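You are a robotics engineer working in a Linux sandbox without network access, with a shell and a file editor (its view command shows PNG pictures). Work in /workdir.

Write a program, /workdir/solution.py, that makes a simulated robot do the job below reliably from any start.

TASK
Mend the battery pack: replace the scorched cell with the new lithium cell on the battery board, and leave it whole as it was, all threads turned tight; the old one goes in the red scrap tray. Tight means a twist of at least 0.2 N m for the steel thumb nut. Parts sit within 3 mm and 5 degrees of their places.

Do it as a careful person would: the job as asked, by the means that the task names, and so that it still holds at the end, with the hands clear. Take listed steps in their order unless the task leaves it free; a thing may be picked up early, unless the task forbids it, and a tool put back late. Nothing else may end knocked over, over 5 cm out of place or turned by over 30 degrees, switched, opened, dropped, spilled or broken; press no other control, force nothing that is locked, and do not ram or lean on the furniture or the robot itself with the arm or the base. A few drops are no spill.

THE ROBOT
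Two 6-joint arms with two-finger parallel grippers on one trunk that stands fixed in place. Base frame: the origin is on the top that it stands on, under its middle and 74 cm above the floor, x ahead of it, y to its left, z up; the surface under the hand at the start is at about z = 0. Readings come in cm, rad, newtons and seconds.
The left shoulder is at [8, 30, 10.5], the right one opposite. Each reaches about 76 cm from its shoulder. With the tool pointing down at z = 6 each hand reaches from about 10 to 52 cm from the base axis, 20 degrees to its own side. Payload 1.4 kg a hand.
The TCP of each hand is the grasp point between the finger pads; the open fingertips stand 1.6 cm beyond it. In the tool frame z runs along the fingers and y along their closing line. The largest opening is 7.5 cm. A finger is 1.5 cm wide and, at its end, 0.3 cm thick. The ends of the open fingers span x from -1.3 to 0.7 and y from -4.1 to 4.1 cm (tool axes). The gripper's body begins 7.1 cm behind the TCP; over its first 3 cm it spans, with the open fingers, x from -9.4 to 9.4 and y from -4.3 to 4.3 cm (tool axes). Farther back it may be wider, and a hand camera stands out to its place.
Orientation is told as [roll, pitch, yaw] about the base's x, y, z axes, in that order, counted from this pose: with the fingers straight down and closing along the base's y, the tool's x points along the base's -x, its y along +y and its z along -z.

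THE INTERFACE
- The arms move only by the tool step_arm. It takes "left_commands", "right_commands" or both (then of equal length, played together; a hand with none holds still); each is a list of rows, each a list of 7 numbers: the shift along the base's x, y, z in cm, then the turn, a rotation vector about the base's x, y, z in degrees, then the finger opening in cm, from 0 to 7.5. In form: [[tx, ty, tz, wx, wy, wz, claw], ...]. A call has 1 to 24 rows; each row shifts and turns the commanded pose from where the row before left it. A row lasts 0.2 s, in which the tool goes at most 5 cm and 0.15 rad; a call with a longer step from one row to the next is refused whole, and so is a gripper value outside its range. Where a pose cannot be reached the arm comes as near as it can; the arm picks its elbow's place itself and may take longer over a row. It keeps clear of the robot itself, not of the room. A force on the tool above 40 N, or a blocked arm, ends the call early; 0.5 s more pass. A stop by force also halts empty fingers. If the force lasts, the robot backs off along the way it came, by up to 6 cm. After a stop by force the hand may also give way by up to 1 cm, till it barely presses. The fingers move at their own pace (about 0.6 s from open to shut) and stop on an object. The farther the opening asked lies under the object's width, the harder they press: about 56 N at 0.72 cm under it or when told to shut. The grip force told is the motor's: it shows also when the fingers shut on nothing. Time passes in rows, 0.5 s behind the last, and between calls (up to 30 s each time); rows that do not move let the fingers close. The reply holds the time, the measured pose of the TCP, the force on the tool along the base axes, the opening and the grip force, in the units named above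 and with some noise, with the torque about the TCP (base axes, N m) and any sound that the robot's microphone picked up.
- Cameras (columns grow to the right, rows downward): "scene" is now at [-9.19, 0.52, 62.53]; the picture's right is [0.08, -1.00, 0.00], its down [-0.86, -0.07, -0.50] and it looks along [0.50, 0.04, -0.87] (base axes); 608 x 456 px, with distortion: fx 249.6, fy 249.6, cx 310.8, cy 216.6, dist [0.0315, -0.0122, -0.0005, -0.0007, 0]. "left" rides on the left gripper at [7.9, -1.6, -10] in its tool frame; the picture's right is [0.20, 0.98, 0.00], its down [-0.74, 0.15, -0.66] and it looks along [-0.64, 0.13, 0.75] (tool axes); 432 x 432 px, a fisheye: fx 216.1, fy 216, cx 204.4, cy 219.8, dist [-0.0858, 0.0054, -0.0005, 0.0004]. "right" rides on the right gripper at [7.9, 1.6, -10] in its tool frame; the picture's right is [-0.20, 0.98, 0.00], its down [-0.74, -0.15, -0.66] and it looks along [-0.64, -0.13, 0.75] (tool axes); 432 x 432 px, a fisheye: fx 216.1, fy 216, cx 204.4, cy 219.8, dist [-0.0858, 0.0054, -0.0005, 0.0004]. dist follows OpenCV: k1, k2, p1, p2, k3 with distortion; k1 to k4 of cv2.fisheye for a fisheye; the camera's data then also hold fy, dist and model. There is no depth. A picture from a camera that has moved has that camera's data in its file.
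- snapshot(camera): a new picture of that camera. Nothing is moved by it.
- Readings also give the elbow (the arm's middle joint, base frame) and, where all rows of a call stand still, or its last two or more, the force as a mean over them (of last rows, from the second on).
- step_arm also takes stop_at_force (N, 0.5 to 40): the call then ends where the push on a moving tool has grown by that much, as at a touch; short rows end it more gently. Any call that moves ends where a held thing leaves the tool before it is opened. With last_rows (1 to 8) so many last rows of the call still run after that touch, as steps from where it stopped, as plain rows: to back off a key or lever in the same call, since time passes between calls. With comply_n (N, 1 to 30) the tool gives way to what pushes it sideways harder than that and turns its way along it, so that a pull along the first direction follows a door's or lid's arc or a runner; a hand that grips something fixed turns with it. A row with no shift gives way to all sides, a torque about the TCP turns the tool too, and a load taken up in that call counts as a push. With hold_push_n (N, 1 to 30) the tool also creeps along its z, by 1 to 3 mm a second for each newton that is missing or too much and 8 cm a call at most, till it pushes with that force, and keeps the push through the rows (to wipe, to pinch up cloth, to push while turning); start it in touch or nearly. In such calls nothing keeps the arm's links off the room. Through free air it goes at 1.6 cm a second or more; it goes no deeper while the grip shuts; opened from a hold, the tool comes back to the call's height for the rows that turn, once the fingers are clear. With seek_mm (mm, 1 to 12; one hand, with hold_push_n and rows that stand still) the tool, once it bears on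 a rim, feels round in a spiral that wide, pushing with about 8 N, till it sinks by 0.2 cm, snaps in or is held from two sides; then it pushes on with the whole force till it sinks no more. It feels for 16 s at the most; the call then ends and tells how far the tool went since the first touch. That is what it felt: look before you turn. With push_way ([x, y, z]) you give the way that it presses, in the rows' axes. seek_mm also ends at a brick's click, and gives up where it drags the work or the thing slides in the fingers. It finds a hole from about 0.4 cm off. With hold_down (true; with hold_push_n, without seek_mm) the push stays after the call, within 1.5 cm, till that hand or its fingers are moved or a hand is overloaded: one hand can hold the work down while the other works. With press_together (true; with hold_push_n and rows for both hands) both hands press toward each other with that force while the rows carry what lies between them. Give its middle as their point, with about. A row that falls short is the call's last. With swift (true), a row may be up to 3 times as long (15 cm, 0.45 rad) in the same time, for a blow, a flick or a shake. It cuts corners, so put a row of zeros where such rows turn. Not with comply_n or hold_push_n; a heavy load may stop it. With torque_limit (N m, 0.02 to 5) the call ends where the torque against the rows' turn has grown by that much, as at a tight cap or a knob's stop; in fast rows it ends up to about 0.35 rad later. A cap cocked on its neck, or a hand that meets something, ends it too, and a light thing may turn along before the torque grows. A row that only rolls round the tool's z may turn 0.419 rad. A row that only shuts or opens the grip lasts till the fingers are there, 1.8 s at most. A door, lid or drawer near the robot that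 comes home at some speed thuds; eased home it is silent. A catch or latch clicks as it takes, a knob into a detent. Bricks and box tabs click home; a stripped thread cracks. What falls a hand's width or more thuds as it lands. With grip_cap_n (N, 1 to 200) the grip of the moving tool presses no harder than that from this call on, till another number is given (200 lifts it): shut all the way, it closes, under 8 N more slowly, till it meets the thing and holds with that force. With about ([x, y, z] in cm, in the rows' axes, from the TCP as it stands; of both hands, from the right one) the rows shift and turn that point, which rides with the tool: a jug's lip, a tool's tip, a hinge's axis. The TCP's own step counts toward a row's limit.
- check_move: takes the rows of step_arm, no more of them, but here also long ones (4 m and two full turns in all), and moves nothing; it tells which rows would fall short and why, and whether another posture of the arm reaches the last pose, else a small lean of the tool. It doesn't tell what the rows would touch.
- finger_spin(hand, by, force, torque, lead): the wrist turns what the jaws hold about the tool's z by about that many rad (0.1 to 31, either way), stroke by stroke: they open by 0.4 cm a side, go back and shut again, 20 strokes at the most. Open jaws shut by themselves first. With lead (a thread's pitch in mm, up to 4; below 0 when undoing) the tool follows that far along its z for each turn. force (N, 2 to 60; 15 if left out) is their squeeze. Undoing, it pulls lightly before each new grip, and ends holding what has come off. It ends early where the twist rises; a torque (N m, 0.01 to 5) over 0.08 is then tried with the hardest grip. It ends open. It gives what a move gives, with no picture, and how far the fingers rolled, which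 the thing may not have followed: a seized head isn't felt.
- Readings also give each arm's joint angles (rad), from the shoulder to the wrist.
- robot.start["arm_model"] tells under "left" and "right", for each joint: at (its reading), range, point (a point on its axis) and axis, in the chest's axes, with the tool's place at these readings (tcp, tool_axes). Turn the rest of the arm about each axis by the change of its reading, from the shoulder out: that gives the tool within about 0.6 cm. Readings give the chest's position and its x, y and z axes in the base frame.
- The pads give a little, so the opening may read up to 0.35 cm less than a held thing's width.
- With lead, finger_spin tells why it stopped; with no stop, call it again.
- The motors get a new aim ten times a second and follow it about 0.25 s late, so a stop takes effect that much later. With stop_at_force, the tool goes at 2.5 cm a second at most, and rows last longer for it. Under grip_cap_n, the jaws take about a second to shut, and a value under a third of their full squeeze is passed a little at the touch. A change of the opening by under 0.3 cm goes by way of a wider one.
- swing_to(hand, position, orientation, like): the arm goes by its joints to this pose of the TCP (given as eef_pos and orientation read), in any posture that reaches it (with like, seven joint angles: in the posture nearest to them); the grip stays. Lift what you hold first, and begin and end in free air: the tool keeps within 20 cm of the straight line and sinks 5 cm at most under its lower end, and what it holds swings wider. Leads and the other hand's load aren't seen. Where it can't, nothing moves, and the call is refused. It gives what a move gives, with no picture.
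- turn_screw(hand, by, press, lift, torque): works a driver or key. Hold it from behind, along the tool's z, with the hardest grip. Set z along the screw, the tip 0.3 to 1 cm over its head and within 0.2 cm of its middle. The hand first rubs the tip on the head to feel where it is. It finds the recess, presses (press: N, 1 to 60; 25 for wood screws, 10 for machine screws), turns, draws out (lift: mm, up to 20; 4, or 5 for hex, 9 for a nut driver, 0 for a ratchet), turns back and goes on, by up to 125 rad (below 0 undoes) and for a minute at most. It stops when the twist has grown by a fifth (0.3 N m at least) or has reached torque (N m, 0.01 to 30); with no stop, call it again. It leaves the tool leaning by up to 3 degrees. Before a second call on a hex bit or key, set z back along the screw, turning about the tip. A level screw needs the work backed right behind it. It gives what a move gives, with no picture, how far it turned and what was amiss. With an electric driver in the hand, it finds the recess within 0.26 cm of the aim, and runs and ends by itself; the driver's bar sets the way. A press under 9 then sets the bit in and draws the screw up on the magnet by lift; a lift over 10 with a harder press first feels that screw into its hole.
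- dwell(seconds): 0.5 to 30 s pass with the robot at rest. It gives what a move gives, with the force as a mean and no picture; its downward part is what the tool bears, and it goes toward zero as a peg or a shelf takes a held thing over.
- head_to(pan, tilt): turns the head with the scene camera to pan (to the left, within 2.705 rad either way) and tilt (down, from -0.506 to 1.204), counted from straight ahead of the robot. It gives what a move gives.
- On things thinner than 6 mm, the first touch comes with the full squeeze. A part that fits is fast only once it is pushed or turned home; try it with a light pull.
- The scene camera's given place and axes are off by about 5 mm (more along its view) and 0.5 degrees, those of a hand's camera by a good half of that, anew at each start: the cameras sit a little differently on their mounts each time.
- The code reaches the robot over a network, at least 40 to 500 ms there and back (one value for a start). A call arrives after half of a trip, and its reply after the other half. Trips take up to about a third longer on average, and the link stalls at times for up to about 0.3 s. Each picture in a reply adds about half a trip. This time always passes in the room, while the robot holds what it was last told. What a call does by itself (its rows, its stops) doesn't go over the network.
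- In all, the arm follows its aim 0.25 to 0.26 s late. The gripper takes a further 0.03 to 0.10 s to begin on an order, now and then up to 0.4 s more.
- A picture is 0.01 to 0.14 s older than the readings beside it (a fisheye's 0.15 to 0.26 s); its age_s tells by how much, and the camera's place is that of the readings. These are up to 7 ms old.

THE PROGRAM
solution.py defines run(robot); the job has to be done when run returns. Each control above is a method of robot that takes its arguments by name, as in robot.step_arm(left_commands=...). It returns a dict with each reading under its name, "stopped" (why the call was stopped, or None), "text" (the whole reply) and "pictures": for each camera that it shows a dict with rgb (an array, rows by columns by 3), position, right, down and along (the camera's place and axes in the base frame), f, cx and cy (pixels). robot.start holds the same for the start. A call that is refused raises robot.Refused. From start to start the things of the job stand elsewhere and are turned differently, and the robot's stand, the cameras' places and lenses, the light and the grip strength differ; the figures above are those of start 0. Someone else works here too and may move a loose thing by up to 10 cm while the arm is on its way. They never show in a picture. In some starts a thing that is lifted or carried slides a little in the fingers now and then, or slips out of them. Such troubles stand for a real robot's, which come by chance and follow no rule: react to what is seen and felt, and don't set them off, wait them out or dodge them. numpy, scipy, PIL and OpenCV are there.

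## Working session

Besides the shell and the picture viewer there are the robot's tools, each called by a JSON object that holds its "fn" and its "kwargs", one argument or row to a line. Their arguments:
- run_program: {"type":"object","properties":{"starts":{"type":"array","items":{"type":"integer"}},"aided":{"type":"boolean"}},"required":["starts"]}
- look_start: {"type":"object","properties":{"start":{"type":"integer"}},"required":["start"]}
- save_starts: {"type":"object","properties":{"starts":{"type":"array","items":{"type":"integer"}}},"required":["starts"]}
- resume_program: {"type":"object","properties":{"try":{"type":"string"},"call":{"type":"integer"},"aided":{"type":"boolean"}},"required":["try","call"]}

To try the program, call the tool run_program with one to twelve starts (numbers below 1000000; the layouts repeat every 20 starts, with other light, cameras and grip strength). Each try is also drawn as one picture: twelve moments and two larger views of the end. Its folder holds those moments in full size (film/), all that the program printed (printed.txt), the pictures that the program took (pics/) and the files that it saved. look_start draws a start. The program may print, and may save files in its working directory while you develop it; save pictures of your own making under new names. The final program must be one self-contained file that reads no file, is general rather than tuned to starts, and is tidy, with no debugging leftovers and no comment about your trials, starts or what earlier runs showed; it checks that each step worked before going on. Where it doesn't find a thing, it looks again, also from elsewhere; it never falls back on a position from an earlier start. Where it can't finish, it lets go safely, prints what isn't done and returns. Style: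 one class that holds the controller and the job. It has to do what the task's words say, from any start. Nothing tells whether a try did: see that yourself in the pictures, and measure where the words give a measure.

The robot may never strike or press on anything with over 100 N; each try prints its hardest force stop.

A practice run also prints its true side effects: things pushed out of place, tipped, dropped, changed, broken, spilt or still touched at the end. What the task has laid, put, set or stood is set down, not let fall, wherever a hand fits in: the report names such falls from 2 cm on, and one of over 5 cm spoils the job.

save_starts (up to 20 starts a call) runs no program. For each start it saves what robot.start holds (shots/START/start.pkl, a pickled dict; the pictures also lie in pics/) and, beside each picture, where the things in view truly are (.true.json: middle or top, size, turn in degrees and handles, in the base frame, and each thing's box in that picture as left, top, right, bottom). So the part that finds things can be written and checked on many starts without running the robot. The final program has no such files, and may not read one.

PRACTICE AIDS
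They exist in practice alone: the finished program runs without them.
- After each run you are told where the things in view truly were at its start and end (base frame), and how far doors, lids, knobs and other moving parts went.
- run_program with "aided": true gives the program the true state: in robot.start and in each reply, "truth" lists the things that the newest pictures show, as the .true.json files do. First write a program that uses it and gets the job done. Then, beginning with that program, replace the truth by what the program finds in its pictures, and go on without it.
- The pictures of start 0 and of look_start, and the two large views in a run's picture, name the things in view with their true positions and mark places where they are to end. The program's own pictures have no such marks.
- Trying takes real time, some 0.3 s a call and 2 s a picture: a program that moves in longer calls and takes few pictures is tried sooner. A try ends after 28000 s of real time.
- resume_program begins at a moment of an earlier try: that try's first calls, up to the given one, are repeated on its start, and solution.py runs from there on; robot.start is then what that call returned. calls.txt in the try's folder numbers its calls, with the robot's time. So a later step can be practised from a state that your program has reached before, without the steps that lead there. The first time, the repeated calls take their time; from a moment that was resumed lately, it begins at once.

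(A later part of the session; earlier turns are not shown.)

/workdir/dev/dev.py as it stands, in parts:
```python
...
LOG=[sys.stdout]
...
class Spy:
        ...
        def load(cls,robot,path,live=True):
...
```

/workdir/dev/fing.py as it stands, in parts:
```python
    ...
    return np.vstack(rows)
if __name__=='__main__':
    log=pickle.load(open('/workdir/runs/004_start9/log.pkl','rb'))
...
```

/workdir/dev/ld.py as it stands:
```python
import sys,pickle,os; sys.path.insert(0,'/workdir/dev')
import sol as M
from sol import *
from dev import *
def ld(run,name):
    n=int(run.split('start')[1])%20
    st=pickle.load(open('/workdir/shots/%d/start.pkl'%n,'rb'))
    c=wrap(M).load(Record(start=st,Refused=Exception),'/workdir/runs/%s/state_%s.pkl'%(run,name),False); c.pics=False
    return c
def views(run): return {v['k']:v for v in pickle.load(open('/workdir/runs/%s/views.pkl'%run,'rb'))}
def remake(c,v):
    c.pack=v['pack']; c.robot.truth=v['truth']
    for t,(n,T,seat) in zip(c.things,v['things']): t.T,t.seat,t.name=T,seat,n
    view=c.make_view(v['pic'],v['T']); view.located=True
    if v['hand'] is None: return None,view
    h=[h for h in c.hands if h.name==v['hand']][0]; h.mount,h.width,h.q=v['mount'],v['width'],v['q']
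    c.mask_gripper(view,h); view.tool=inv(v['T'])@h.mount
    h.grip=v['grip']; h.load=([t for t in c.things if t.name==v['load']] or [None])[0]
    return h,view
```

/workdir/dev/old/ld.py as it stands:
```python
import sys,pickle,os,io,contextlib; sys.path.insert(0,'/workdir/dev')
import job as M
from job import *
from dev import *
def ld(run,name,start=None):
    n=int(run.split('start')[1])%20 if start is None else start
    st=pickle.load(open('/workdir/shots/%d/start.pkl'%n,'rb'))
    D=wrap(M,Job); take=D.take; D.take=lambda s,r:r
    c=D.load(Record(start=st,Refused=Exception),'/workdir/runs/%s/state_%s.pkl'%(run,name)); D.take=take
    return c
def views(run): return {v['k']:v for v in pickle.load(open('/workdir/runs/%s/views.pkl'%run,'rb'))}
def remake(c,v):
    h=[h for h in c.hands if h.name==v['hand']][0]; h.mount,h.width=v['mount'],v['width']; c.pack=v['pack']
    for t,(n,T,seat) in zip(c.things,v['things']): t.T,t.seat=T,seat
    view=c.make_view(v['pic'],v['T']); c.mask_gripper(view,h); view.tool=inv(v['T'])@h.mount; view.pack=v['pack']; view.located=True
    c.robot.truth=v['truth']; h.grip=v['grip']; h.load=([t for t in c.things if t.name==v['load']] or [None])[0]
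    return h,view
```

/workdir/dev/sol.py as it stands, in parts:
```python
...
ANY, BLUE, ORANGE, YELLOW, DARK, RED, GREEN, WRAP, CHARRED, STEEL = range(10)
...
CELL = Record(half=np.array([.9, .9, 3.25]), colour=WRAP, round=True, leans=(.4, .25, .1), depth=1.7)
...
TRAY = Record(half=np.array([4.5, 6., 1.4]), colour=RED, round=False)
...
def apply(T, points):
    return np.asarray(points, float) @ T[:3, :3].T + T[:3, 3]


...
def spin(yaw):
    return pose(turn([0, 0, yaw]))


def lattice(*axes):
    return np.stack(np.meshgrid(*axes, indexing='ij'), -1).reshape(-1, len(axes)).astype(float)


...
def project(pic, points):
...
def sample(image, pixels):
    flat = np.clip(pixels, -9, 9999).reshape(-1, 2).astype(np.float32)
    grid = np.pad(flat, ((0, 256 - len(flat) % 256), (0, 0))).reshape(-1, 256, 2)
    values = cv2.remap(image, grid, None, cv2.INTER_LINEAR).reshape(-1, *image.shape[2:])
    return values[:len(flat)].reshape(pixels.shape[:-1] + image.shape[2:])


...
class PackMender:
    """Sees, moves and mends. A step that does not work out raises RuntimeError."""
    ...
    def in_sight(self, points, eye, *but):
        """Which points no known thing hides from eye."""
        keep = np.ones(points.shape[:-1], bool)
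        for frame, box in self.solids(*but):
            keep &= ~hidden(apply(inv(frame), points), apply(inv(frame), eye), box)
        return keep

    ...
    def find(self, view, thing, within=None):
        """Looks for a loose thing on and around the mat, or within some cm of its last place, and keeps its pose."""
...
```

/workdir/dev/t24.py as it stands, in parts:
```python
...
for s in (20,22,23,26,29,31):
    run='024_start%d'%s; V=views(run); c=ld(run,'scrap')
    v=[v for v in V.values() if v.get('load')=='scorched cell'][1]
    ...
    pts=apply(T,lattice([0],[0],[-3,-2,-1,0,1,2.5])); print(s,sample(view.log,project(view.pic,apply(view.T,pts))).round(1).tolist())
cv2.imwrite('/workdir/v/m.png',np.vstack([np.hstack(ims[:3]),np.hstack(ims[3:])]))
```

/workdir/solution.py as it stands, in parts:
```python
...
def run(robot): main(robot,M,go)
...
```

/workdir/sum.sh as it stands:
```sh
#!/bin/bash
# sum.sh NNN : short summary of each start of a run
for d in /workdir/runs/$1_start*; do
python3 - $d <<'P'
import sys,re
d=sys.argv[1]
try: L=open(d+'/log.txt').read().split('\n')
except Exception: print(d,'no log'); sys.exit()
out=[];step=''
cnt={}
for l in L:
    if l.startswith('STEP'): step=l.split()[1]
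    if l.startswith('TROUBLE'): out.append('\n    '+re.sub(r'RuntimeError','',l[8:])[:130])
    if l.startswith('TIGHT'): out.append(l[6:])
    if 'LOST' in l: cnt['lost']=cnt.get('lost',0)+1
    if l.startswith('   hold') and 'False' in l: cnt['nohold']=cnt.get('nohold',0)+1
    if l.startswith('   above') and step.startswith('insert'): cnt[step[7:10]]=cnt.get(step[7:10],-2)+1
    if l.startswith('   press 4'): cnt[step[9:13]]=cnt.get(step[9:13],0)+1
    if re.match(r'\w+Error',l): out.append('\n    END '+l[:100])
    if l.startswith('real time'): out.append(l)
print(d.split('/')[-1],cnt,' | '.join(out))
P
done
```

```bash
cd /workdir; ls runs/024_start2[0-3]/*.pkl; ./sum.sh 024; python3 - <<'P'
import pickle
v=pickle.load(open('runs/024_start20/views.pkl','rb'))
print(len(v)); x=v[30]; print(x['k'],x['things']); print(x['truth'])
P
```

```text
runs/024_start20/moves.pkl
runs/024_start20/state_find_scorched.pkl
runs/024_start20/state_insert_contactbar.pkl
runs/024_start20/state_insert_newcell.pkl
runs/024_start20/state_scrap.pkl
runs/024_start20/state_t1.pkl
runs/024_start20/state_t2.pkl
runs/024_start20/state_t3.pkl
runs/024_start20/state_t4.pkl
runs/024_start20/state_t5.pkl
runs/024_start20/state_t6.pkl
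runs/024_start20/state_take_off_contactbar.pkl
runs/024_start20/state_take_off_leftnut.pkl
runs/024_start20/state_take_off_rightnut.pkl
runs/024_start20/state_warm_up.pkl
runs/024_start20/views.pkl
runs/024_start21/moves.pkl
runs/024_start21/state_find_scorched.pkl
runs/024_start21/state_insert_newcell.pkl
runs/024_start21/state_scrap.pkl
runs/024_start21/state_t1.pkl
runs/024_start21/state_t2.pkl
runs/024_start21/state_t3.pkl
runs/024_start21/state_t4.pkl
runs/024_start21/state_t5.pkl
runs/024_start21/state_t6.pkl
runs/024_start21/state_t7.pkl
runs/024_start21/state_take_off_contactbar.pkl
runs/024_start21/state_take_off_leftnut.pkl
runs/024_start21/state_take_off_rightnut.pkl
runs/024_start21/state_warm_up.pkl
runs/024_start21/views.pkl
runs/024_start22/moves.pkl
runs/024_start22/state_find_scorched.pkl
runs/024_start22/state_insert_contactbar.pkl
runs/024_start22/state_insert_newcell.pkl
runs/024_start22/state_scrap.pkl
runs/024_start22/state_t1.pkl
runs/024_start22/state_t2.pkl
runs/024_start22/state_t3.pkl
runs/024_start22/state_t4.pkl
runs/024_start22/state_t5.pkl
runs/024_start22/state_t6.pkl
runs/024_start22/state_t7.pkl
runs/024_start22/state_take_off_contactbar.pkl
runs/024_start22/state_take_off_leftnut.pkl
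runs/024_start22/state_take_off_rightnut.pkl
runs/024_start22/state_warm_up.pkl
runs/024_start22/views.pkl
runs/024_start23/moves.pkl
runs/024_start23/state_find_scorched.pkl
runs/024_start23/state_insert_contactbar.pkl
runs/024_start23/state_insert_newcell.pkl
runs/024_start23/state_scrap.pkl
runs/024_start23/state_t1.pkl
runs/024_start23/state_t2.pkl
runs/024_start23/state_t3.pkl
runs/024_start23/state_t4.pkl
runs/024_start23/state_t5.pkl
runs/024_start23/state_t6.pkl
runs/024_start23/state_t7.pkl
runs/024_start23/state_take_off_contactbar.pkl
runs/024_start23/state_take_off_leftnut.pkl
runs/024_start23/state_take_off_rightnut.pkl
runs/024_start23/state_warm_up.pkl
runs/024_start23/views.pkl
024_start20 {'nohold': 1, 'new': 1, 'con': 1} 
    take_off_contactbar ('the contact bar slipped out of the fingers') # 268 t 524.6 | 
    screw_on_rightnut ('the right nut is not where it was') # 372 t 684.9 | 
    screw_on_rightnut ('the right nut is out of reach') # 439 t 772.5 | 
    screw_on_rightnut ('the right nut slipped out of the fingers') # 474 t 819.5 | 
    screw_on_rightnut ('the right nut slipped out of the fingers') # 495 t 846.2 | 
    screw_on_rightnut ('the right nut is out of reach') # 566 t 937.5 | 
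    END RuntimeError: the right nut is out of reach | real time 1156 sim 937.5
024_start21 {'nohold': 6, 'new': 1} 
    scrap ('the scorched cell could not be lifted') # 287 t 505.5 | 
    insert_newcell ('the new cell cannot be lined up with its place') # 352 t 577.9 | 
    insert_newcell ('the new cell cannot be lined up with its place') # 400 t 630.1 | 
    insert_contactbar ('the contact bar slipped out of the fingers') # 467 t 713.0 | 
    insert_contactbar ('the contact bar slipped out of the fingers') # 512 t 782.2 | 
    insert_contactbar ('the contact bar is out of reach') # 590 t 892.2 | 
    insert_contactbar ('the contact bar is out of reach') # 660 t 991.0 | 
    END RuntimeError: the contact bar is out of reach | 
    END KeyError: 'too many troubles' | real time 1455 sim 991.0
024_start22 {'new': 3, 'nohold': 2, 'con': 1} 
    take_off_rightnut ('the right nut slipped out of the fingers') # 129 t 234.2 | 
    insert_newcell ('the new cell cannot be lined up with its place') # 365 t 584.4 | 
    screw_on_rightnut ('the right nut is not where it was') # 447 t 688.9 | 
    screw_on_rightnut ('the right nut is not where it was') # 454 t 694.6 | 
    screw_on_rightnut ('the right nut is not where it was') # 463 t 703.6 | 
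    screw_on_rightnut ('the right nut is not where it was') # 472 t 712.6 | 
    screw_on_rightnut ('the right nut is not where it was') # 481 t 721.5 | 
    END RuntimeError: the right nut is not where it was | 
    END KeyError: 'too many troubles' | real time 910 sim 721.5
024_start23 {'lost': 161, 'nohold': 14, 'new': 3, 'con': 1, 'righ': 1} 
    insert_newcell ('the new cell cannot be lined up with its place') # 306 t 527.9 | 
    insert_newcell ('the new cell cannot be lined up with its place') # 354 t 582.2 | 
    insert_newcell ('the new cell cannot be lined up with its place') # 408 t 643.2 | False 0.22 turns -0.08 | False 0.12 turns -0.24 | 
    screw_on_rightnut ('the right nut does not get tight') # 753 t 1242.4 | 
    screw_on_rightnut ('the right nut does not get tight') # 985 t 1693.4 | 
    screw_on_rightnut ('the right nut does not get tight') # 1227 t 2156.1 | 
    screw_on_rightnut ('the right nut does not get tight') # 1459 t 2606.9 | 
    END RuntimeError: the right nut does not get tight | 
    END KeyError: 'too many troubles' | real time 3636 sim 2606.9
024_start24 {'lost': 11} 
    take_off_leftnut ('the fingers do not settle around the left nut') # 280 t 521.7 | 
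    take_off_leftnut ('the left nut slipped out of the fingers') # 342 t 608.2 | 
    take_off_contactbar ('the contact bar could not be lifted') # 360 t 631.8 | 
    scrap ('the scorched cell slipped out of the fingers') # 403 t 683.0 | 
    scrap ('the scorched cell is not where it was') # 420 t 706.3 | 
    scrap ('the scorched cell is not where it was') # 436 t 728.8 | 
    scrap ('the scorched cell is not where it was') # 452 t 751.5 | 
    END RuntimeError: the scorched cell is not where it was | 
    END KeyError: 'too many troubles' | real time 936 sim 751.5
024_start25 {'new': 3, 'con': 1, 'lost': 1, 'righ': 1, 'nohold': 2} 
    take_off_leftnut ('the left nut slipped out of the fingers') # 269 t 511.1 | False 0.21 turns -0.01 | True 0.36 turns -0.03 | 
    screw_on_leftnut ('the left nut is out of reach') # 658 t 1130.8 | 
    screw_on_leftnut ('the left nut is not where it was') # 712 t 1197.5 | 
    screw_on_leftnut ('the left nut is not where it was') # 721 t 1207.2 | 
    screw_on_leftnut ('the left nut is not where it was') # 776 t 1275.2 | 
    screw_on_leftnut ('the left nut is not where it was') # 785 t 1284.5 | 
    END RuntimeError: the left nut is not where it was | real time 1900 sim 1284.5
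024_start26 {'new': 1, 'con': 1, 'righ': 1} 
    take_off_rightnut ('the right nut slipped out of the fingers') # 111 t 211.7 | False 0.26 turns -0.04 | False 0.09 turns -0.06 | False 0.27 turns -0.10 | False 0.25 turns -0.12 | True 0.48 turns -0.17 | 
    screw_on_leftnut ('the left nut is out of reach') # 718 t 1111.1 | 
    screw_on_leftnut ('the left nut slipped out of the fingers') # 733 t 1127.5 | 
    screw_on_leftnut ('the left nut is out of reach') # 804 t 1203.2 | 
    screw_on_leftnut ('the left nut is out of reach') # 873 t 1278.3 | 
    screw_on_leftnut ('the left nut is out of reach') # 937 t 1349.2 | 
    END RuntimeError: the left nut is out of reach | real time 2025 sim 1349.2
024_start27 {'nohold': 4, 'new': 1, 'con': 1} 
    take_off_rightnut ('the right nut slipped out of the fingers') # 127 t 240.1 | 
    insert_newcell ('the new cell cannot be lined up with its place') # 341 t 591.9 | 
    screw_on_rightnut ('the right nut is out of reach') # 485 t 770.4 | 
    screw_on_rightnut ('the right nut is out of reach') # 549 t 845.3 | 
    screw_on_rightnut ('the right nut is out of reach') # 615 t 922.5 | 
    screw_on_rightnut ('the right nut is out of reach') # 679 t 998.1 | 
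    screw_on_rightnut ('the right nut is out of reach') # 745 t 1076.1 | 
    END RuntimeError: the right nut is out of reach | 
    END KeyError: 'too many troubles' | real time 1506 sim 1076.1
024_start28 {'new': 1, 'con': 1, 'righ': 2} True 0.35 turns -0.07 | 
    screw_on_leftnut ('the left nut slipped out of the fingers') # 561 t 899.8 | 
    screw_on_leftnut ('the left nut could not be lifted') # 577 t 915.5 | 
    screw_on_leftnut ('the left nut could not be lifted') # 591 t 929.5 | 
    screw_on_leftnut ('the left nut could not be lifted') # 605 t 943.6 | 
    screw_on_leftnut ('the left nut is not where it was') # 613 t 950.3 | 
    END RuntimeError: the left nut is not where it was | real time 1331 sim 950.3
024_start29 {'new': 1, 'lost': 1, 'con': 1, 'righ': 1, 'left': 1} False 0.19 turns -0.15 | False 0.24 turns -0.20 | False 0.21 turns -0.22 | True 0.4 turns -0.23 | False 0.26 turns -0.01 | True 0.38 turns -0.04 | real time 2121 sim 1390.8
024_start30 {'new': 1, 'con': 2} 
    insert_newcell ('the new cell cannot be lined up with its place') # 320 t 557.8 | 
    insert_contactbar ('the contact bar cannot be lined up with its place') # 410 t 670.1 | 
    screw_on_rightnut ('the right nut could not be lifted') # 460 t 742.7 | 
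    screw_on_rightnut ('the right nut could not be lifted') # 474 t 757.9 | 
    screw_on_rightnut ('the right nut is not where it was') # 480 t 762.9 | 
    screw_on_rightnut ('the right nut could not be lifted') # 494 t 777.3 | 
    screw_on_rightnut ('the right nut could not be lifted') # 508 t 792.3 | 
    END RuntimeError: the right nut could not be lifted | 
    END KeyError: 'too many troubles' | real time 1011 sim 792.3
024_start31 {'nohold': 3, 'new': 1, 'con': 1, 'righ': 1, 'left': 1} True 0.31 turns -0.02 | True 0.37 turns -0.04 | real time 1944 sim 1381.3
126
36 [('contact bar', array([[ 9.99064048e-01, -4.32553758e-02,  2.55069762e-16,
        -3.98219772e-01],
       [ 4.32553758e-02,  9.99064048e-01, -8.70296112e-17,
         1.02249391e-01],
       [ 1.27994571e-16, -7.13150162e-16,  1.00000000e+00,
         9.20000000e+00],
       [ 0.00000000e+00,  0.00000000e+00,  0.00000000e+00,
         1.00000000e+00]]), array([[1. , 0. , 0. , 0. ],
       [0. , 1. , 0. , 0. ],
       [0. , 0. , 1. , 9.2],
       [0. , 0. , 0. , 1. ]])), ('right nut', array([[ 9.99999390e-01,  1.10455985e-03,  2.17181254e-16,
        -9.10598469e+00],
       [-1.10455985e-03,  9.99999390e-01, -1.61346115e-17,
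        -1.40903124e+01],
       [-5.07990828e-17, -3.00471412e-17,  1.00000000e+00,
         1.70000000e+00],
       [ 0.00000000e+00,  0.00000000e+00,  0.00000000e+00,
         1.00000000e+00]]), None), ('left nut', array([[ 9.99064048e-01, -4.32553758e-02,  2.55069762e-16,
        -6.92356327e-01],
       [ 4.32553758e-02,  9.99064048e-01, -8.70296112e-17,
         6.89588492e+00],
       [ 1.27994571e-16, -7.13150162e-16,  1.00000000e+00,
         1.07218279e+01],
       [ 0.00000000e+00,  0.00000000e+00,  0.00000000e+00,
         1.00000000e+00]]), array([[ 1.        ,  0.        ,  0.        ,  0.        ],
       [ 0.        ,  1.        ,  0.        ,  6.8       ],
       [ 0.        ,  0.        ,  1.        , 10.72182792],
       [ 0.        ,  0.        ,  0.        ,  1.        ]])), ('cell', array([[ 9.99064048e-01, -4.32553758e-02,  2.55069762e-16,
        -5.53939125e-01],
       [ 4.32553758e-02,  9.99064048e-01, -8.70296112e-17,
         3.69887996e+00],
       [ 1.27994571e-16, -7.13150162e-16,  1.00000000e+00,
         5.45000000e+00],
       [ 0.00000000e+00,  0.00000000e+00,  0.00000000e+00,
         1.00000000e+00]]), array([[1.  , 0.  , 0.  , 0.  ],
       [0.  , 1.  , 0.  , 3.6 ],
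       [0.  , 0.  , 1.  , 5.45],
       [0.  , 0.  , 0.  , 1.  ]])), ('cell', array([[ 9.99064048e-01, -4.32553758e-02,  2.55069762e-16,
        -4.50126223e-01],
       [ 4.32553758e-02,  9.99064048e-01, -8.70296112e-17,
         1.30112625e+00],
       [ 1.27994571e-16, -7.13150162e-16,  1.00000000e+00,
         5.45000000e+00],
       [ 0.00000000e+00,  0.00000000e+00,  0.00000000e+00,
         1.00000000e+00]]), array([[1.  , 0.  , 0.  , 0.  ],
       [0.  , 1.  , 0.  , 1.2 ],
       [0.  , 0.  , 1.  , 5.45],
       [0.  , 0.  , 0.  , 1.  ]])), ('scorched cell', array([[ 9.99064048e-01, -4.32553758e-02,  2.55069762e-16,
        -3.46313321e-01],
       [ 4.32553758e-02,  9.99064048e-01, -8.70296112e-17,
        -1.09662747e+00],
       [ 1.27994571e-16, -7.13150162e-16,  1.00000000e+00,
         5.45000000e+00],
       [ 0.00000000e+00,  0.00000000e+00,  0.00000000e+00,
         1.00000000e+00]]), array([[ 1.  ,  0.  ,  0.  ,  0.  ],
       [ 0.  ,  1.  ,  0.  , -1.2 ],
       [ 0.  ,  0.  ,  1.  ,  5.45],
       [ 0.  ,  0.  ,  0.  ,  1.  ]])), ('cell', array([[ 9.99064048e-01, -4.32553758e-02,  2.55069762e-16,
        -2.42500419e-01],
       [ 4.32553758e-02,  9.99064048e-01, -8.70296112e-17,
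        -3.49438118e+00],
       [ 1.27994571e-16, -7.13150162e-16,  1.00000000e+00,
         5.45000000e+00],
       [ 0.00000000e+00,  0.00000000e+00,  0.00000000e+00,
         1.00000000e+00]]), array([[ 1.  ,  0.  ,  0.  ,  0.  ],
       [ 0.  ,  1.  ,  0.  , -3.6 ],
       [ 0.  ,  0.  ,  1.  ,  5.45],
       [ 0.  ,  0.  ,  0.  ,  1.  ]])), ('new cell', array([[ 9.99743171e-01,  2.26625729e-02,  1.11187473e-16,
         4.67210274e+00],
       [-2.26625729e-02,  9.99743171e-01,  4.47646019e-17,
        -1.23238301e+01],
       [ 2.84885633e-18, -2.40813291e-18,  1.00000000e+00,
         4.25000000e+00],
       [ 0.00000000e+00,  0.00000000e+00,  0.00000000e+00,
         1.00000000e+00]]), None), ('scrap tray', array([[-9.99972544e-01,  7.41021453e-03,  7.74613884e-17,
         8.03094671e-01],
       [-7.41021453e-03, -9.99972544e-01,  3.64425073e-17,
         2.37532989e+01],
       [ 1.90257913e-17, -8.28129490e-19,  1.00000000e+00,
         2.40000000e+00],
       [ 0.00000000e+00,  0.00000000e+00,  0.00000000e+00,
         1.00000000e+00]]), None)]
[{'name': 'lithium cell', 'centre': [31.5, 5.7, 5.5], 'size': [1.8, 1.8, 6.5], 'yaw': -87.0, 'tilt': 0, 'foot_top_z': [2.2, 8.7]}, {'name': 'lithium cell', 'centre': [31.6, 3.3, 5.5], 'size': [1.8, 1.8, 6.5], 'yaw': -87.0, 'tilt': 180, 'foot_top_z': [2.2, 8.7]}, {'name': 'lithium cell', 'centre': [36.6, -10.3, 4.3], 'size': [1.8, 1.8, 6.5], 'yaw': -96.0, 'tilt': 0, 'foot_top_z': [1.0, 7.5]}, {'name': 'lithium cell', 'centre': [31.8, -1.5, 5.5], 'size': [1.8, 1.8, 6.5], 'yaw': -87.0, 'tilt': 180, 'foot_top_z': [2.2, 8.7]}, {'name': 'contact bar', 'centre': [31.7, 2.1, 9.2], 'size': [16.4, 2.6, 1.0], 'yaw': -87.0, 'tilt': 0, 'foot_top_z': [8.7, 9.7]}, {'name': 'steel thumb nut', 'centre': [31.3, 8.9, 10.8], 'size': [2.7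, 2.7, 1.4], 'yaw': -4.0, 'tilt': 0, 'foot_top_z': [10.1, 11.5]}, {'name': 'steel thumb nut', 'centre': [22.9, -12.2, 1.7], 'size': [2.7, 2.7, 1.4], 'yaw': -20.0, 'tilt': 0, 'foot_top_z': [1.0, 2.4]}, {'name': 'scorched cell', 'centre': [31.7, 0.9, 5.5], 'size': [1.8, 1.8, 6.5], 'yaw': -87.0, 'tilt': 0, 'foot_top_z': [2.2, 8.7]}, {'name': 'scrap', 'top': [33.0, 26.0, 1.4], 'size': [11.4, 8.4], 'yaw': -90.0}, {'name': 'cell holder', 'centre': [31.6, 2.1, 5.8], 'size': [19.0, 8.4, 9.5], 'yaw': -87.0, 'tilt': 0, 'foot_top_z': [1.0, 10.5]}, {'name': 'battery board', 'centre': [35.0, 2.0, 1.3], 'size': [72.0, 30.0, 2.6], 'yaw': -90.0, 'tilt': 0, 'foot_top_z': [0.0, 2.6]}, {'name': 'red scrap tray', 'centre': [33.0, 26.0, 2.4], 'size': [12.0, 9.0, 2.8], 'yaw': -90.0, 'tilt': 0, 'foot_top_z': [1.0, 3.8]}, {'name': 'battery leaflet', 'centre': [65.9, -2.0, 13.3], 'size': [42.0, 19.3, 26.5], 'yaw': -92.0, 'tilt': 0, 'foot_top_z': [0.0, 26.5]}]
```

```bash
cd /workdir/dev; cat > t25.py <<'P'
from ld import *
import time,sys
KEY={'new cell':'lithium cell','scorched cell':'scorched','scrap tray':'red scrap','contact bar':'contact bar'}
def prep(run):
    c=ld(run,'find_scorched')
    for t in c.things: t.colour=t.kind.colour
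    c.old.colour=ANY
    return c
def test(run,every=4,only=None):
    c=prep(run); V=views(run); res=[]
    for i,(k,v) in enumerate(V.items()):
        if v['hand'] is not None and (i%every or not v['located']): continue
        h,view=remake(c,v)
        for t in c.things:
            if only and only not in t.name: continue
            if t.seat is not None or (h is not None and h.load is t) : continue
            if t.kind is TRAY and v['hand'] is not None and i%(every*3): continue
            key=KEY.get(t.name,'nut')
            ts=[x for x in v['truth'] if key in x['name']]
            ps=[np.array(x['centre'])-v['H'] for x in ts]
            others=[o.T[:3,3] for o in c.things if o is not t and o.kind is t.kind and o.T is not None]
            ps=[(p,x) for p,x in zip(ps,ts) if all(norm(p-o)>1.2 for o in others)]
            old=t.T; t0=time.time()
            for hh in c.hands:
                if hh is not h: hh.load=None
            r=M.PackMender.find(c,view,t); dt=time.time()-t0
            if r:
                e=min([norm(t.T[:3,3]-p) for p,x in ps]+[99])
                out='OK' if e<.6 else 'WRONG'
            else:
                e=0; out='none'
                for p,x in ps:
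                    px=project(view.pic,apply(view.T,p[None]))
                    if sample(view.free,px)[0]>.9 and c.in_sight(p[None]+[0,0,.6],inv(view.T)[:3,3],t)[0]: out='MISS'
            res.append((t.name.split()[-1] if t.kind is not CELL else t.name[:3],v['hand'] is None,out,e,dt))
            if out in('WRONG','MISS'): print(run[4:],k,v['hand'],t.name,out,t.T[:3,3] if r else '',[(p,x['tilt']) for p,x in ps],'eye',inv(view.T)[:3,3].round(0))
            t.T=old
    return res
if __name__=='__main__':
    LOG[0]=open(os.devnull,'w')
    res=[]
    for n in sys.argv[2:]: res+=test('024_start'+n,6,sys.argv[1] if sys.argv[1]!='all' else None)
    import collections
    d=collections.defaultdict(list)
    for a,b,o,e,dt in res: d[a,b].append((o,e,dt))
    for k,l in sorted(d.items()): print(k,dict(collections.Counter(o for o,_,_ in l)),'err',np.round(np.mean([e for o,e,_ in l if o=='OK'] or [0]),2),'t',np.round(np.mean([x[2] for x in l]),2),np.round(max(x[2] for x in l),2))
P
time python3 t25.py all 20 22 2>&1 | cut -c1-220 | tail -70
```

```text
start20 30 left right nut WRONG [ -9.45 -13.63   1.7 ] [(array([ -9.1, -14.2,   1.7]), 0)] eye [ 6. 15. 20.]
start20 59 None scrap tray MISS  [(array([ 1. , 24. ,  2.4]), 0)] eye [-40.  -0.  65.]
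start20 80 right right nut WRONG [-8.63  3.91  2.7 ] [(array([ -9.1, -14.2,   1.7]), 0)] eye [ -2. -13.  22.]
start20 80 right scorched cell WRONG [-0.62 -2.93 11.95] [(array([ 0.5, 23.7,  4.7]), 0)] eye [ -2. -13.  22.]
start20 107 None scorched cell WRONG [-4.31 20.36  4.25] [(array([ 0.5, 23.7,  4.7]), 0)] eye [-40.  -0.  65.]
start20 125 right scorched cell WRONG [-0.38 16.63  1.9 ] [(array([ 0.5, 23.7,  4.7]), 0)] eye [-17. -19.  23.]
start20 136 right scorched cell WRONG [-0.63 16.7   1.9 ] [(array([ 0.5, 23.7,  4.7]), 0)] eye [-17. -19.  23.]
start20 147 right scorched cell WRONG [-2.32 19.14  2.3 ] [(array([ 0.5, 23.7,  4.7]), 0)] eye [-17. -19.  23.]
start20 158 None scorched cell WRONG [-4.33 20.39  4.25] [(array([ 0.5, 23.7,  4.7]), 0)] eye [-40.  -0.  65.]
start20 167 None scorched cell WRONG [-4.32 20.32  4.25] [(array([ 0.5, 23.7,  4.7]), 0)] eye [-40.  -0.  65.]
start22 6 None new cell MISS  [(array([  3.1, -24. ,   4.3]), 0)] eye [-40.  -2.  63.]
start22 29 None right nut WRONG [-0.91 -6.81 10.4 ] [(array([-181.7,  -57. ,  -72.6]), 90)] eye [-40.  -2.  63.]
start22 31 None right nut WRONG [-0.9  -6.83 10.4 ] [(array([-181.7,  -57. ,  -72.6]), 90)] eye [-40.  -2.  63.]
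start22 37 left right nut WRONG [23.54  7.69  0.7 ] [] eye [-4. 22. 24.]
start22 59 left right nut WRONG [-2.97 -7.47  2.25] [] eye [-3. 11. 22.]
start22 68 left right nut WRONG [-8.68  6.02  2.7 ] [] eye [-3. 12. 21.]
start22 78 right right nut WRONG [ 24.15 -11.87   0.7 ] [] eye [ -9. -25.  20.]
start22 78 right left nut WRONG [ 24.15 -11.87   0.7 ] [(array([-9.1,  0. ,  1.7]), 0)] eye [ -9. -25.  20.]
start22 89 right right nut WRONG [-8.69  4.27  2.7 ] [] eye [ -2. -13.  22.]
start22 101 right right nut WRONG [-8.47  3.87  2.7 ] [] eye [ -2. -13.  16.]
start22 113 right scorched cell WRONG [ 3.61 30.56  4.7 ] [(array([ 0.6, 23.7,  4.7]), 0)] eye [-18. -21.  17.]
start22 124 right right nut WRONG [-8.73 17.07  2.7 ] [] eye [ -2. -13.  22.]
start22 136 left right nut WRONG [-9.32  7.93  2.7 ] [] eye [-11.  24.  13.]
start22 147 left right nut WRONG [-0.06 -6.88 11.2 ] [] eye [-3. 11. 21.]
start22 151 None right nut WRONG [-1.75  6.89 10.4 ] [] eye [-40.  -2.  64.]
start22 151 None scorched cell WRONG [ 0.36 23.62  2.3 ] [(array([ 0.6, 23.7,  4.7]), 0)] eye [-40.  -2.  64.]
start22 155 None right nut WRONG [-1.76  6.9  10.4 ] [] eye [-40.  -2.  64.]
start22 155 None scorched cell WRONG [ 0.37 23.6   2.3 ] [(array([ 0.6, 23.7,  4.7]), 0)] eye [-40.  -2.  64.]
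start22 157 None right nut WRONG [-1.76  6.89 10.4 ] [] eye [-40.  -2.  64.]
start22 157 None scorched cell WRONG [ 0.36 23.65  2.3 ] [(array([ 0.6, 23.7,  4.7]), 0)] eye [-40.  -2.  64.]
start22 161 None right nut WRONG [-1.75  6.9  10.4 ] [] eye [-40.  -2.  64.]
start22 161 None scorched cell WRONG [ 0.35 23.64  2.3 ] [(array([ 0.6, 23.7,  4.7]), 0)] eye [-40.  -2.  64.]
start22 163 None right nut WRONG [-1.76  6.9  10.4 ] [] eye [-40.  -2.  64.]
start22 163 None scorched cell WRONG [ 2.16 24.72  4.65] [(array([ 0.6, 23.7,  4.7]), 0)] eye [-40.  -2.  64.]
start22 167 None right nut WRONG [-1.77  6.89 10.4 ] [] eye [-40.  -2.  64.]
start22 167 None scorched cell WRONG [ 0.34 23.65  2.3 ] [(array([ 0.6, 23.7,  4.7]), 0)] eye [-40.  -2.  64.]
start22 169 None right nut WRONG [-1.76  6.89 10.4 ] [] eye [-40.  -2.  64.]
start22 169 None scorched cell WRONG [ 0.4  23.57  2.3 ] [(array([ 0.6, 23.7,  4.7]), 0)] eye [-40.  -2.  64.]
('bar', False) {'none': 3, 'OK': 7} err 0.12 t 12.89 18.78
('bar', True) {'OK': 1} err 0.02 t 38.33 38.33
('new', False) {'none': 10, 'OK': 9} err 0.09 t 0.57 0.72
('new', True) {'OK': 6, 'MISS': 1} err 0.09 t 0.55 0.6
('nut', False) {'WRONG': 12, 'none': 12, 'OK': 24} err 0.11 t 0.95 1.45
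('nut', True) {'OK': 15, 'WRONG': 9} err 0.09 t 1.89 2.14
('sco', False) {'WRONG': 5, 'none': 14} err 0.0 t 2.21 3.01
('sco', True) {'WRONG': 10} err 0.0 t 4.17 5.11
('tray', False) {'none': 10, 'OK': 2} err 0.49 t 0.27 0.65
('tray', True) {'OK': 16, 'MISS': 1} err 0.25 t 0.61 0.65
real	6m12.260s
user	6m5.110s
sys	0m3.317s
```

```bash
cd /workdir/dev; cat > t26.py <<'P'
from t25 import *
def crop(view,p,size=8,out=240):
    px=project(view.pic,apply(view.T,np.array([p],float)))[0]; r=int(size*view.pic['f']/norm(apply(view.T,p))/2)+4
    im=view.pic['rgb'][:,:,::-1]; im=(255*(im/255.)**.7).astype(np.uint8)
    im=cv2.getRectSubPix(im,(2*r,2*r),(float(px[0]),float(px[1]))); im=cv2.resize(im,(out,out),interpolation=cv2.INTER_CUBIC)
    return np.ascontiguousarray(im[::-1,::-1] if view.pic['model']=='fisheye' else im)
def sheet(ims,cols,f='/workdir/v/m.png'):
    ims=list(ims)
    while len(ims)%cols: ims.append(np.zeros_like(ims[0]))
    cv2.imwrite(f,np.vstack([np.hstack(ims[i:i+cols]) for i in range(0,len(ims),cols)]))
if __name__=='__main__':
    LOG[0]=open(os.devnull,'w'); ims=[]
    for n in (20,21,22,23,25,26,27,28,29,30,31):
        run='024_start%d'%n; c=prep(run); V=views(run); got=[]
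        for k,v in V.items():
            s=[x for x in v['truth'] if 'scorched' in x['name']]
            if s and s[0]['centre'][1]-v['H'][1]>15 and s[0]['centre'][2]<5.2 and v.get('load') is None:
                p=np.array(s[0]['centre'])-v['H']
                if v['hand'] not in [g for g in got] and norm(apply(v['T'],p))<(30 if v['hand'] else 99):
                    h,view=remake(c,v); im=crop(view,p,14); cv2.putText(im,'%d %d'%(n,k),(3,14),0,.5,(0,255,255),1); ims.append(im); got.append(v['hand'])
    sheet(ims[:18],6)
P
python3 t26.py
```

```text
(no output)
```

View /workdir/v/m.png

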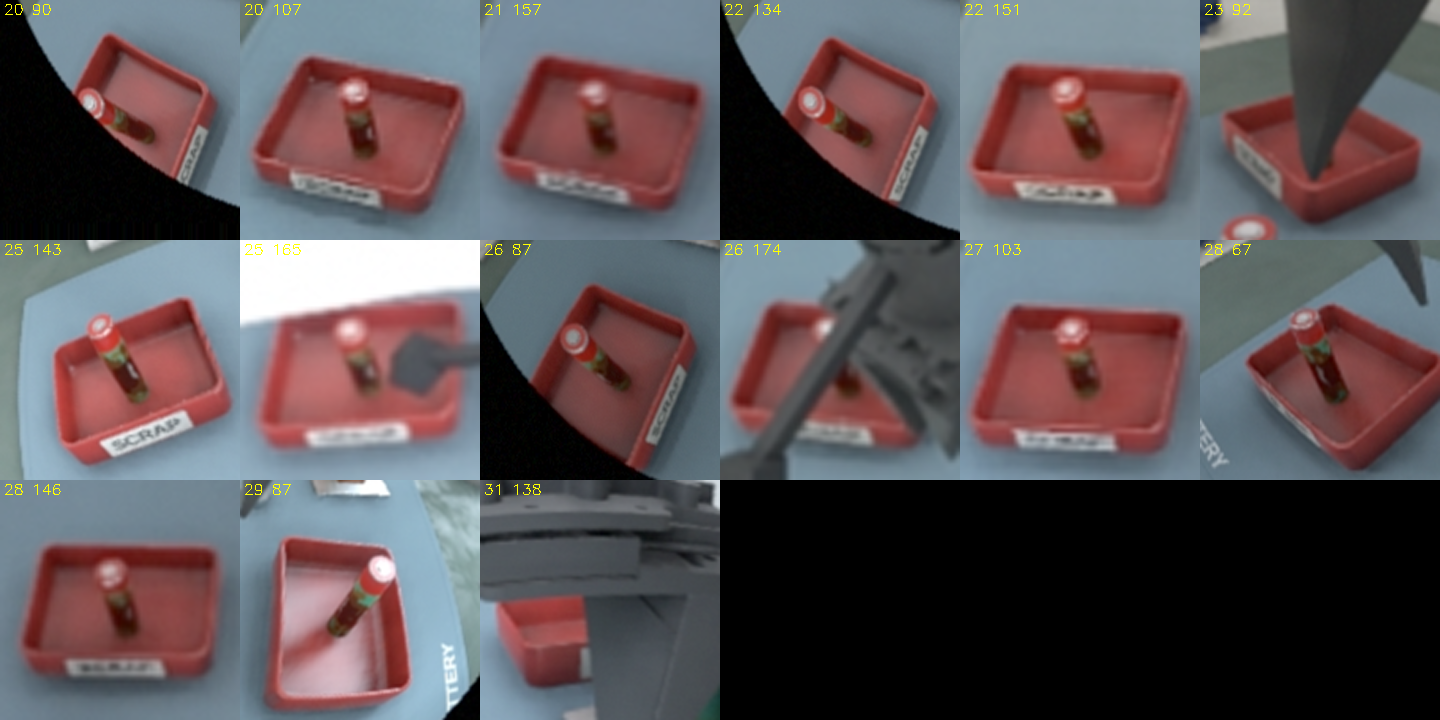

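```bash
cd /workdir/dev; ls ../runs/024_start20 | grep -v -e '^d[0-9]' -e pkl; cat > t27.py <<'P'
from t26 import *
LOG[0]=open(os.devnull,'w'); ims=[]
for n in (20,21,23,24,25,26,27,28,29,30,31):
    run='024_start%d'%n; c=prep(run); V=views(run); got={}
    for k,v in V.items():
        for x in v['truth']:
            if 'nut' in x['name'] and 1<x['centre'][2]<2.5 and v.get('load') is None and v.get('located',True):
                p=np.array(x['centre'])-v['H']; d=norm(apply(v['T'],p)); key=int(np.digitize(d,[15,28,50]))
                px=project(v['pic'],apply(v['T'],p[None]))[0]
                if key in got or key==2 or (v['hand'] and norm(px-216)>170): continue
                h,view=remake(c,v)
                if sample(view.free,px[None])[0]<.9: continue
                im=crop(view,p,7,130); cv2.putText(im,'%d %d %d'%(n,k,d),(3,12),0,.4,(0,255,255),1); got[key]=im
    ims.append([got.get(i,np.zeros((130,130,3),np.uint8)) for i in (0,1,3)])
rows=[r[i] for i in range(3) for r in ims]
for n,k,p in ((20,80,(-8.63,3.91,2.7)),(22,29,(-.9,-6.8,10.4)),(22,37,(23.5,7.7,.7)),(22,59,(-2.97,-7.47,2.25)),(22,68,(-8.68,6.02,2.7)),(22,78,(24.15,-11.87,.7)),(22,101,(-8.47,3.87,2.7)),(22,124,(-8.73,17.07,2.7)),(22,136,(-9.32,7.93,2.7)),(22,147,(-.06,-6.88,11.2)),(22,151,(-1.75,6.89,10.4))):
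    run='024_start%d'%n; c=prep(run); h,view=remake(c,views(run)[k]); rows.append(crop(view,np.array(p),7,130))
sheet(rows,11)
P
python3 t27.py
```

```text
calls.txt
film
film.png
log.txt
pics
printed.txt
solution.py
```

View /workdir/v/m.png

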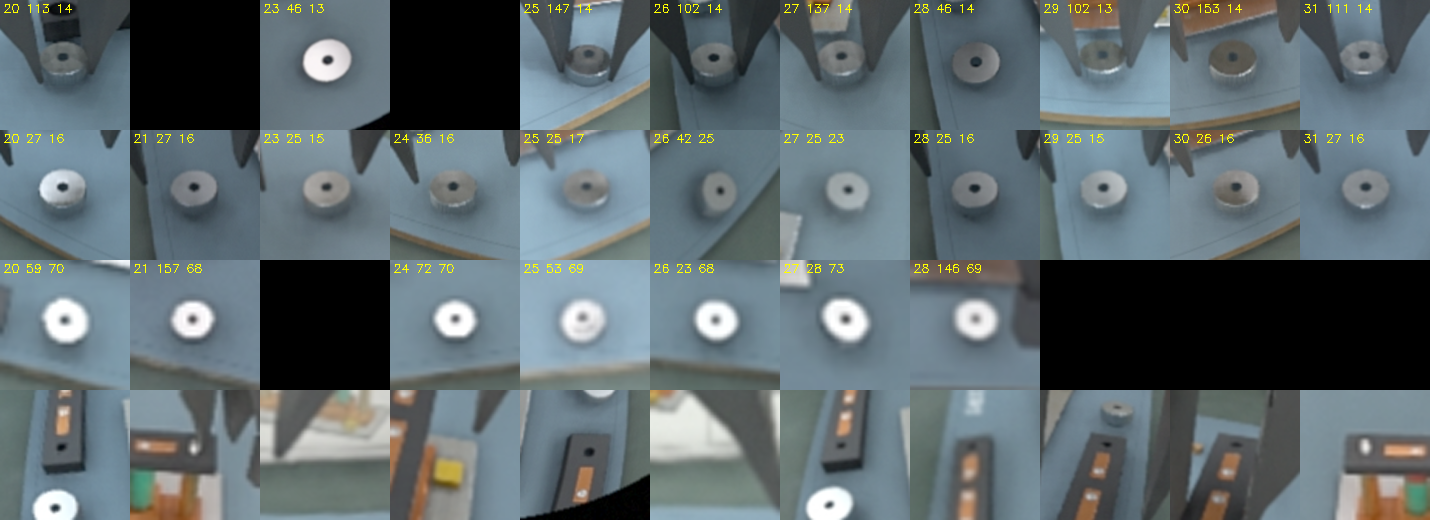

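```bash
cd /workdir/dev; cat > t28.py <<'P'
from t26 import *
LOG[0]=open(os.devnull,'w')
S={}
def add(k,view,pts):
    px=project(view.pic,apply(view.T,pts)); ok=sample(view.free,px)>.9
    if ok.mean()>.7:
        l=np.log((sample(view.rgb,px)[ok]+6)/100); S.setdefault(k,[]).append(np.median(np.c_[l[:,1],l[:,0]-l[:,1],l[:,2]-l[:,1]],0))
for n in range(20,32):
    run='024_start%d'%n; c=prep(run); V=views(run)
    for i,(k,v) in enumerate(V.items()):
        if not v.get('located',True) or (v['hand'] and i%3) or k>200: continue
        h,view=remake(c,v); eye=inv(view.T)[:3,3]; sc='S' if h is None else 'H'
        for x in v['truth']:
            if 'centre' not in x: continue
            p=np.array(x['centre'])-v['H']
            if h is not None and (norm(p-eye)>30): continue
            if 'nut' in x['name'] and 1<p[2]<2 and c.in_sight(p[None]+[0,0,.9],eye)[0]: add('nut'+sc,view,p+arc(.75,.7,0,8)[:,:3])
            if 'bar' in x['name'] and 1<p[2]<2 and c.in_sight(p[None]+[0,0,.9],eye)[0]: add('bar'+sc,view,p+apply(spin(np.radians(x['yaw']+90)),lattice([-.85,.85],[-7,-3,3,7],[.5])))
            if 'scorched' in x['name'] and x['tilt']==0 and p[2]<5 and c.in_sight(p[None],eye,c.old,c.tray)[0]:
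                w='tray' if p[1]>19 else 'mat'
                add('body'+w+sc,view,p+lattice([0],[0],[-2.9,-2.3,-1.7,-1])); add('mid'+w+sc,view,p+lattice([0],[0],[-1.7,-1,-.3,.4]))
                add('ring'+w+sc,view,p+arc(2.1,-2,0,8)[:,:3]); add('cap'+w+sc,view,p+arc(.3,3.2,0,8)[:,:3]); add('band'+w+sc,view,p+arc(.6,2.4,0,8)[:,:3])
for k,l in sorted(S.items()):
    l=np.array(l); print('%-10s'%k,len(l),*['%s %s'%(n,np.percentile(l[:,i],[3,25,50,75,97])) for i,n in enumerate(('g','r-g','b-g'))])
P
time python3 t28.py
```

```text
bandmatH   6 g [-0.47 -0.45 -0.41 -0.36 -0.3 ] r-g [0.86 0.89 0.92 0.92 0.93] b-g [-0.13 -0.13 -0.12 -0.12 -0.12]
bandtrayH  18 g [-1.28 -1.14 -0.61 -0.47 -0.29] r-g [0.85 0.93 1.   1.37 1.71] b-g [-0.25 -0.15 -0.13 -0.12 -0.09]
bandtrayS  19 g [-0.58 -0.42 -0.41 -0.34 -0.21] r-g [0.52 0.85 0.89 0.92 0.93] b-g [-0.16 -0.15 -0.14 -0.13 -0.11]
barH       25 g [-0.86 -0.77 -0.72 -0.68 -0.58] r-g [0.14 0.15 0.16 0.17 0.17] b-g [-0.07 -0.07 -0.06 -0.05 -0.04]
barS       6 g [-0.86 -0.79 -0.75 -0.71 -0.47] r-g [0.15 0.16 0.17 0.17 0.19] b-g [-0.08 -0.06 -0.05 -0.05 -0.05]
bodymatH   6 g [-1.9  -1.87 -1.84 -1.82 -1.77] r-g [0.97 1.03 1.04 1.06 1.08] b-g [-0.25 -0.24 -0.23 -0.2  -0.18]
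bodytrayH  19 g [-2.37 -2.33 -2.25 -2.13 -1.46] r-g [0.88 1.22 1.31 1.35 1.43] b-g [-0.31 -0.27 -0.23 -0.2  -0.14]
bodytrayS  19 g [-2.04 -2.   -1.97 -1.89 -1.15] r-g [0.69 1.07 1.12 1.14 1.21] b-g [-0.39 -0.36 -0.32 -0.27 -0.21]
capmatH    6 g [-0.06 -0.    0.04  0.07  0.09] r-g [0.47 0.48 0.48 0.53 0.56] b-g [-0.1  -0.1  -0.1  -0.1  -0.09]
captrayH   18 g [0.03 0.09 0.16 0.29 0.49] r-g [0.26 0.35 0.42 0.45 0.5 ] b-g [-0.13 -0.12 -0.12 -0.11 -0.08]
captrayS   19 g [0.13 0.14 0.15 0.21 0.28] r-g [0.43 0.52 0.52 0.54 0.56] b-g [-0.13 -0.13 -0.12 -0.12 -0.11]
midmatH    6 g [-1.38 -1.35 -1.31 -1.25 -1.2 ] r-g [0.5  0.51 0.56 0.6  0.64] b-g [-0.32 -0.31 -0.3  -0.28 -0.27]
midtrayH   18 g [-2.36 -2.03 -1.93 -1.63 -0.97] r-g [0.64 1.05 1.09 1.21 1.32] b-g [-0.53 -0.41 -0.35 -0.24 -0.17]
midtrayS   19 g [-1.48 -1.45 -1.4  -1.32 -0.8 ] r-g [0.54 0.73 0.75 0.81 0.89] b-g [-0.45 -0.42 -0.4  -0.36 -0.18]
nutH       235 g [-0.41  0.16  0.38  0.66  0.92] r-g [0.16 0.18 0.2  0.22 0.27] b-g [-0.15 -0.12 -0.11 -0.09 -0.06]
nutS       42 g [-0.25  0.68  0.71  0.76  0.8 ] r-g [0.16 0.22 0.23 0.23 0.26] b-g [-0.13 -0.12 -0.12 -0.11 -0.08]
ringmatH   6 g [-0.76 -0.73 -0.72 -0.71 -0.7 ] r-g [1.07 1.08 1.08 1.09 1.1 ] b-g [-0.12 -0.12 -0.12 -0.12 -0.12]
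ringtrayH  19 g [-1.   -0.83 -0.8  -0.68 -0.47] r-g [0.75 0.96 1.06 1.11 1.24] b-g [-0.17 -0.14 -0.13 -0.12 -0.08]
ringtrayS  19 g [-0.86 -0.8  -0.78 -0.73 -0.62] r-g [0.55 0.98 1.01 1.02 1.08] b-g [-0.16 -0.15 -0.14 -0.14 -0.11]
real	0m13.627s
user	0m13.407s
sys	0m0.276s
```

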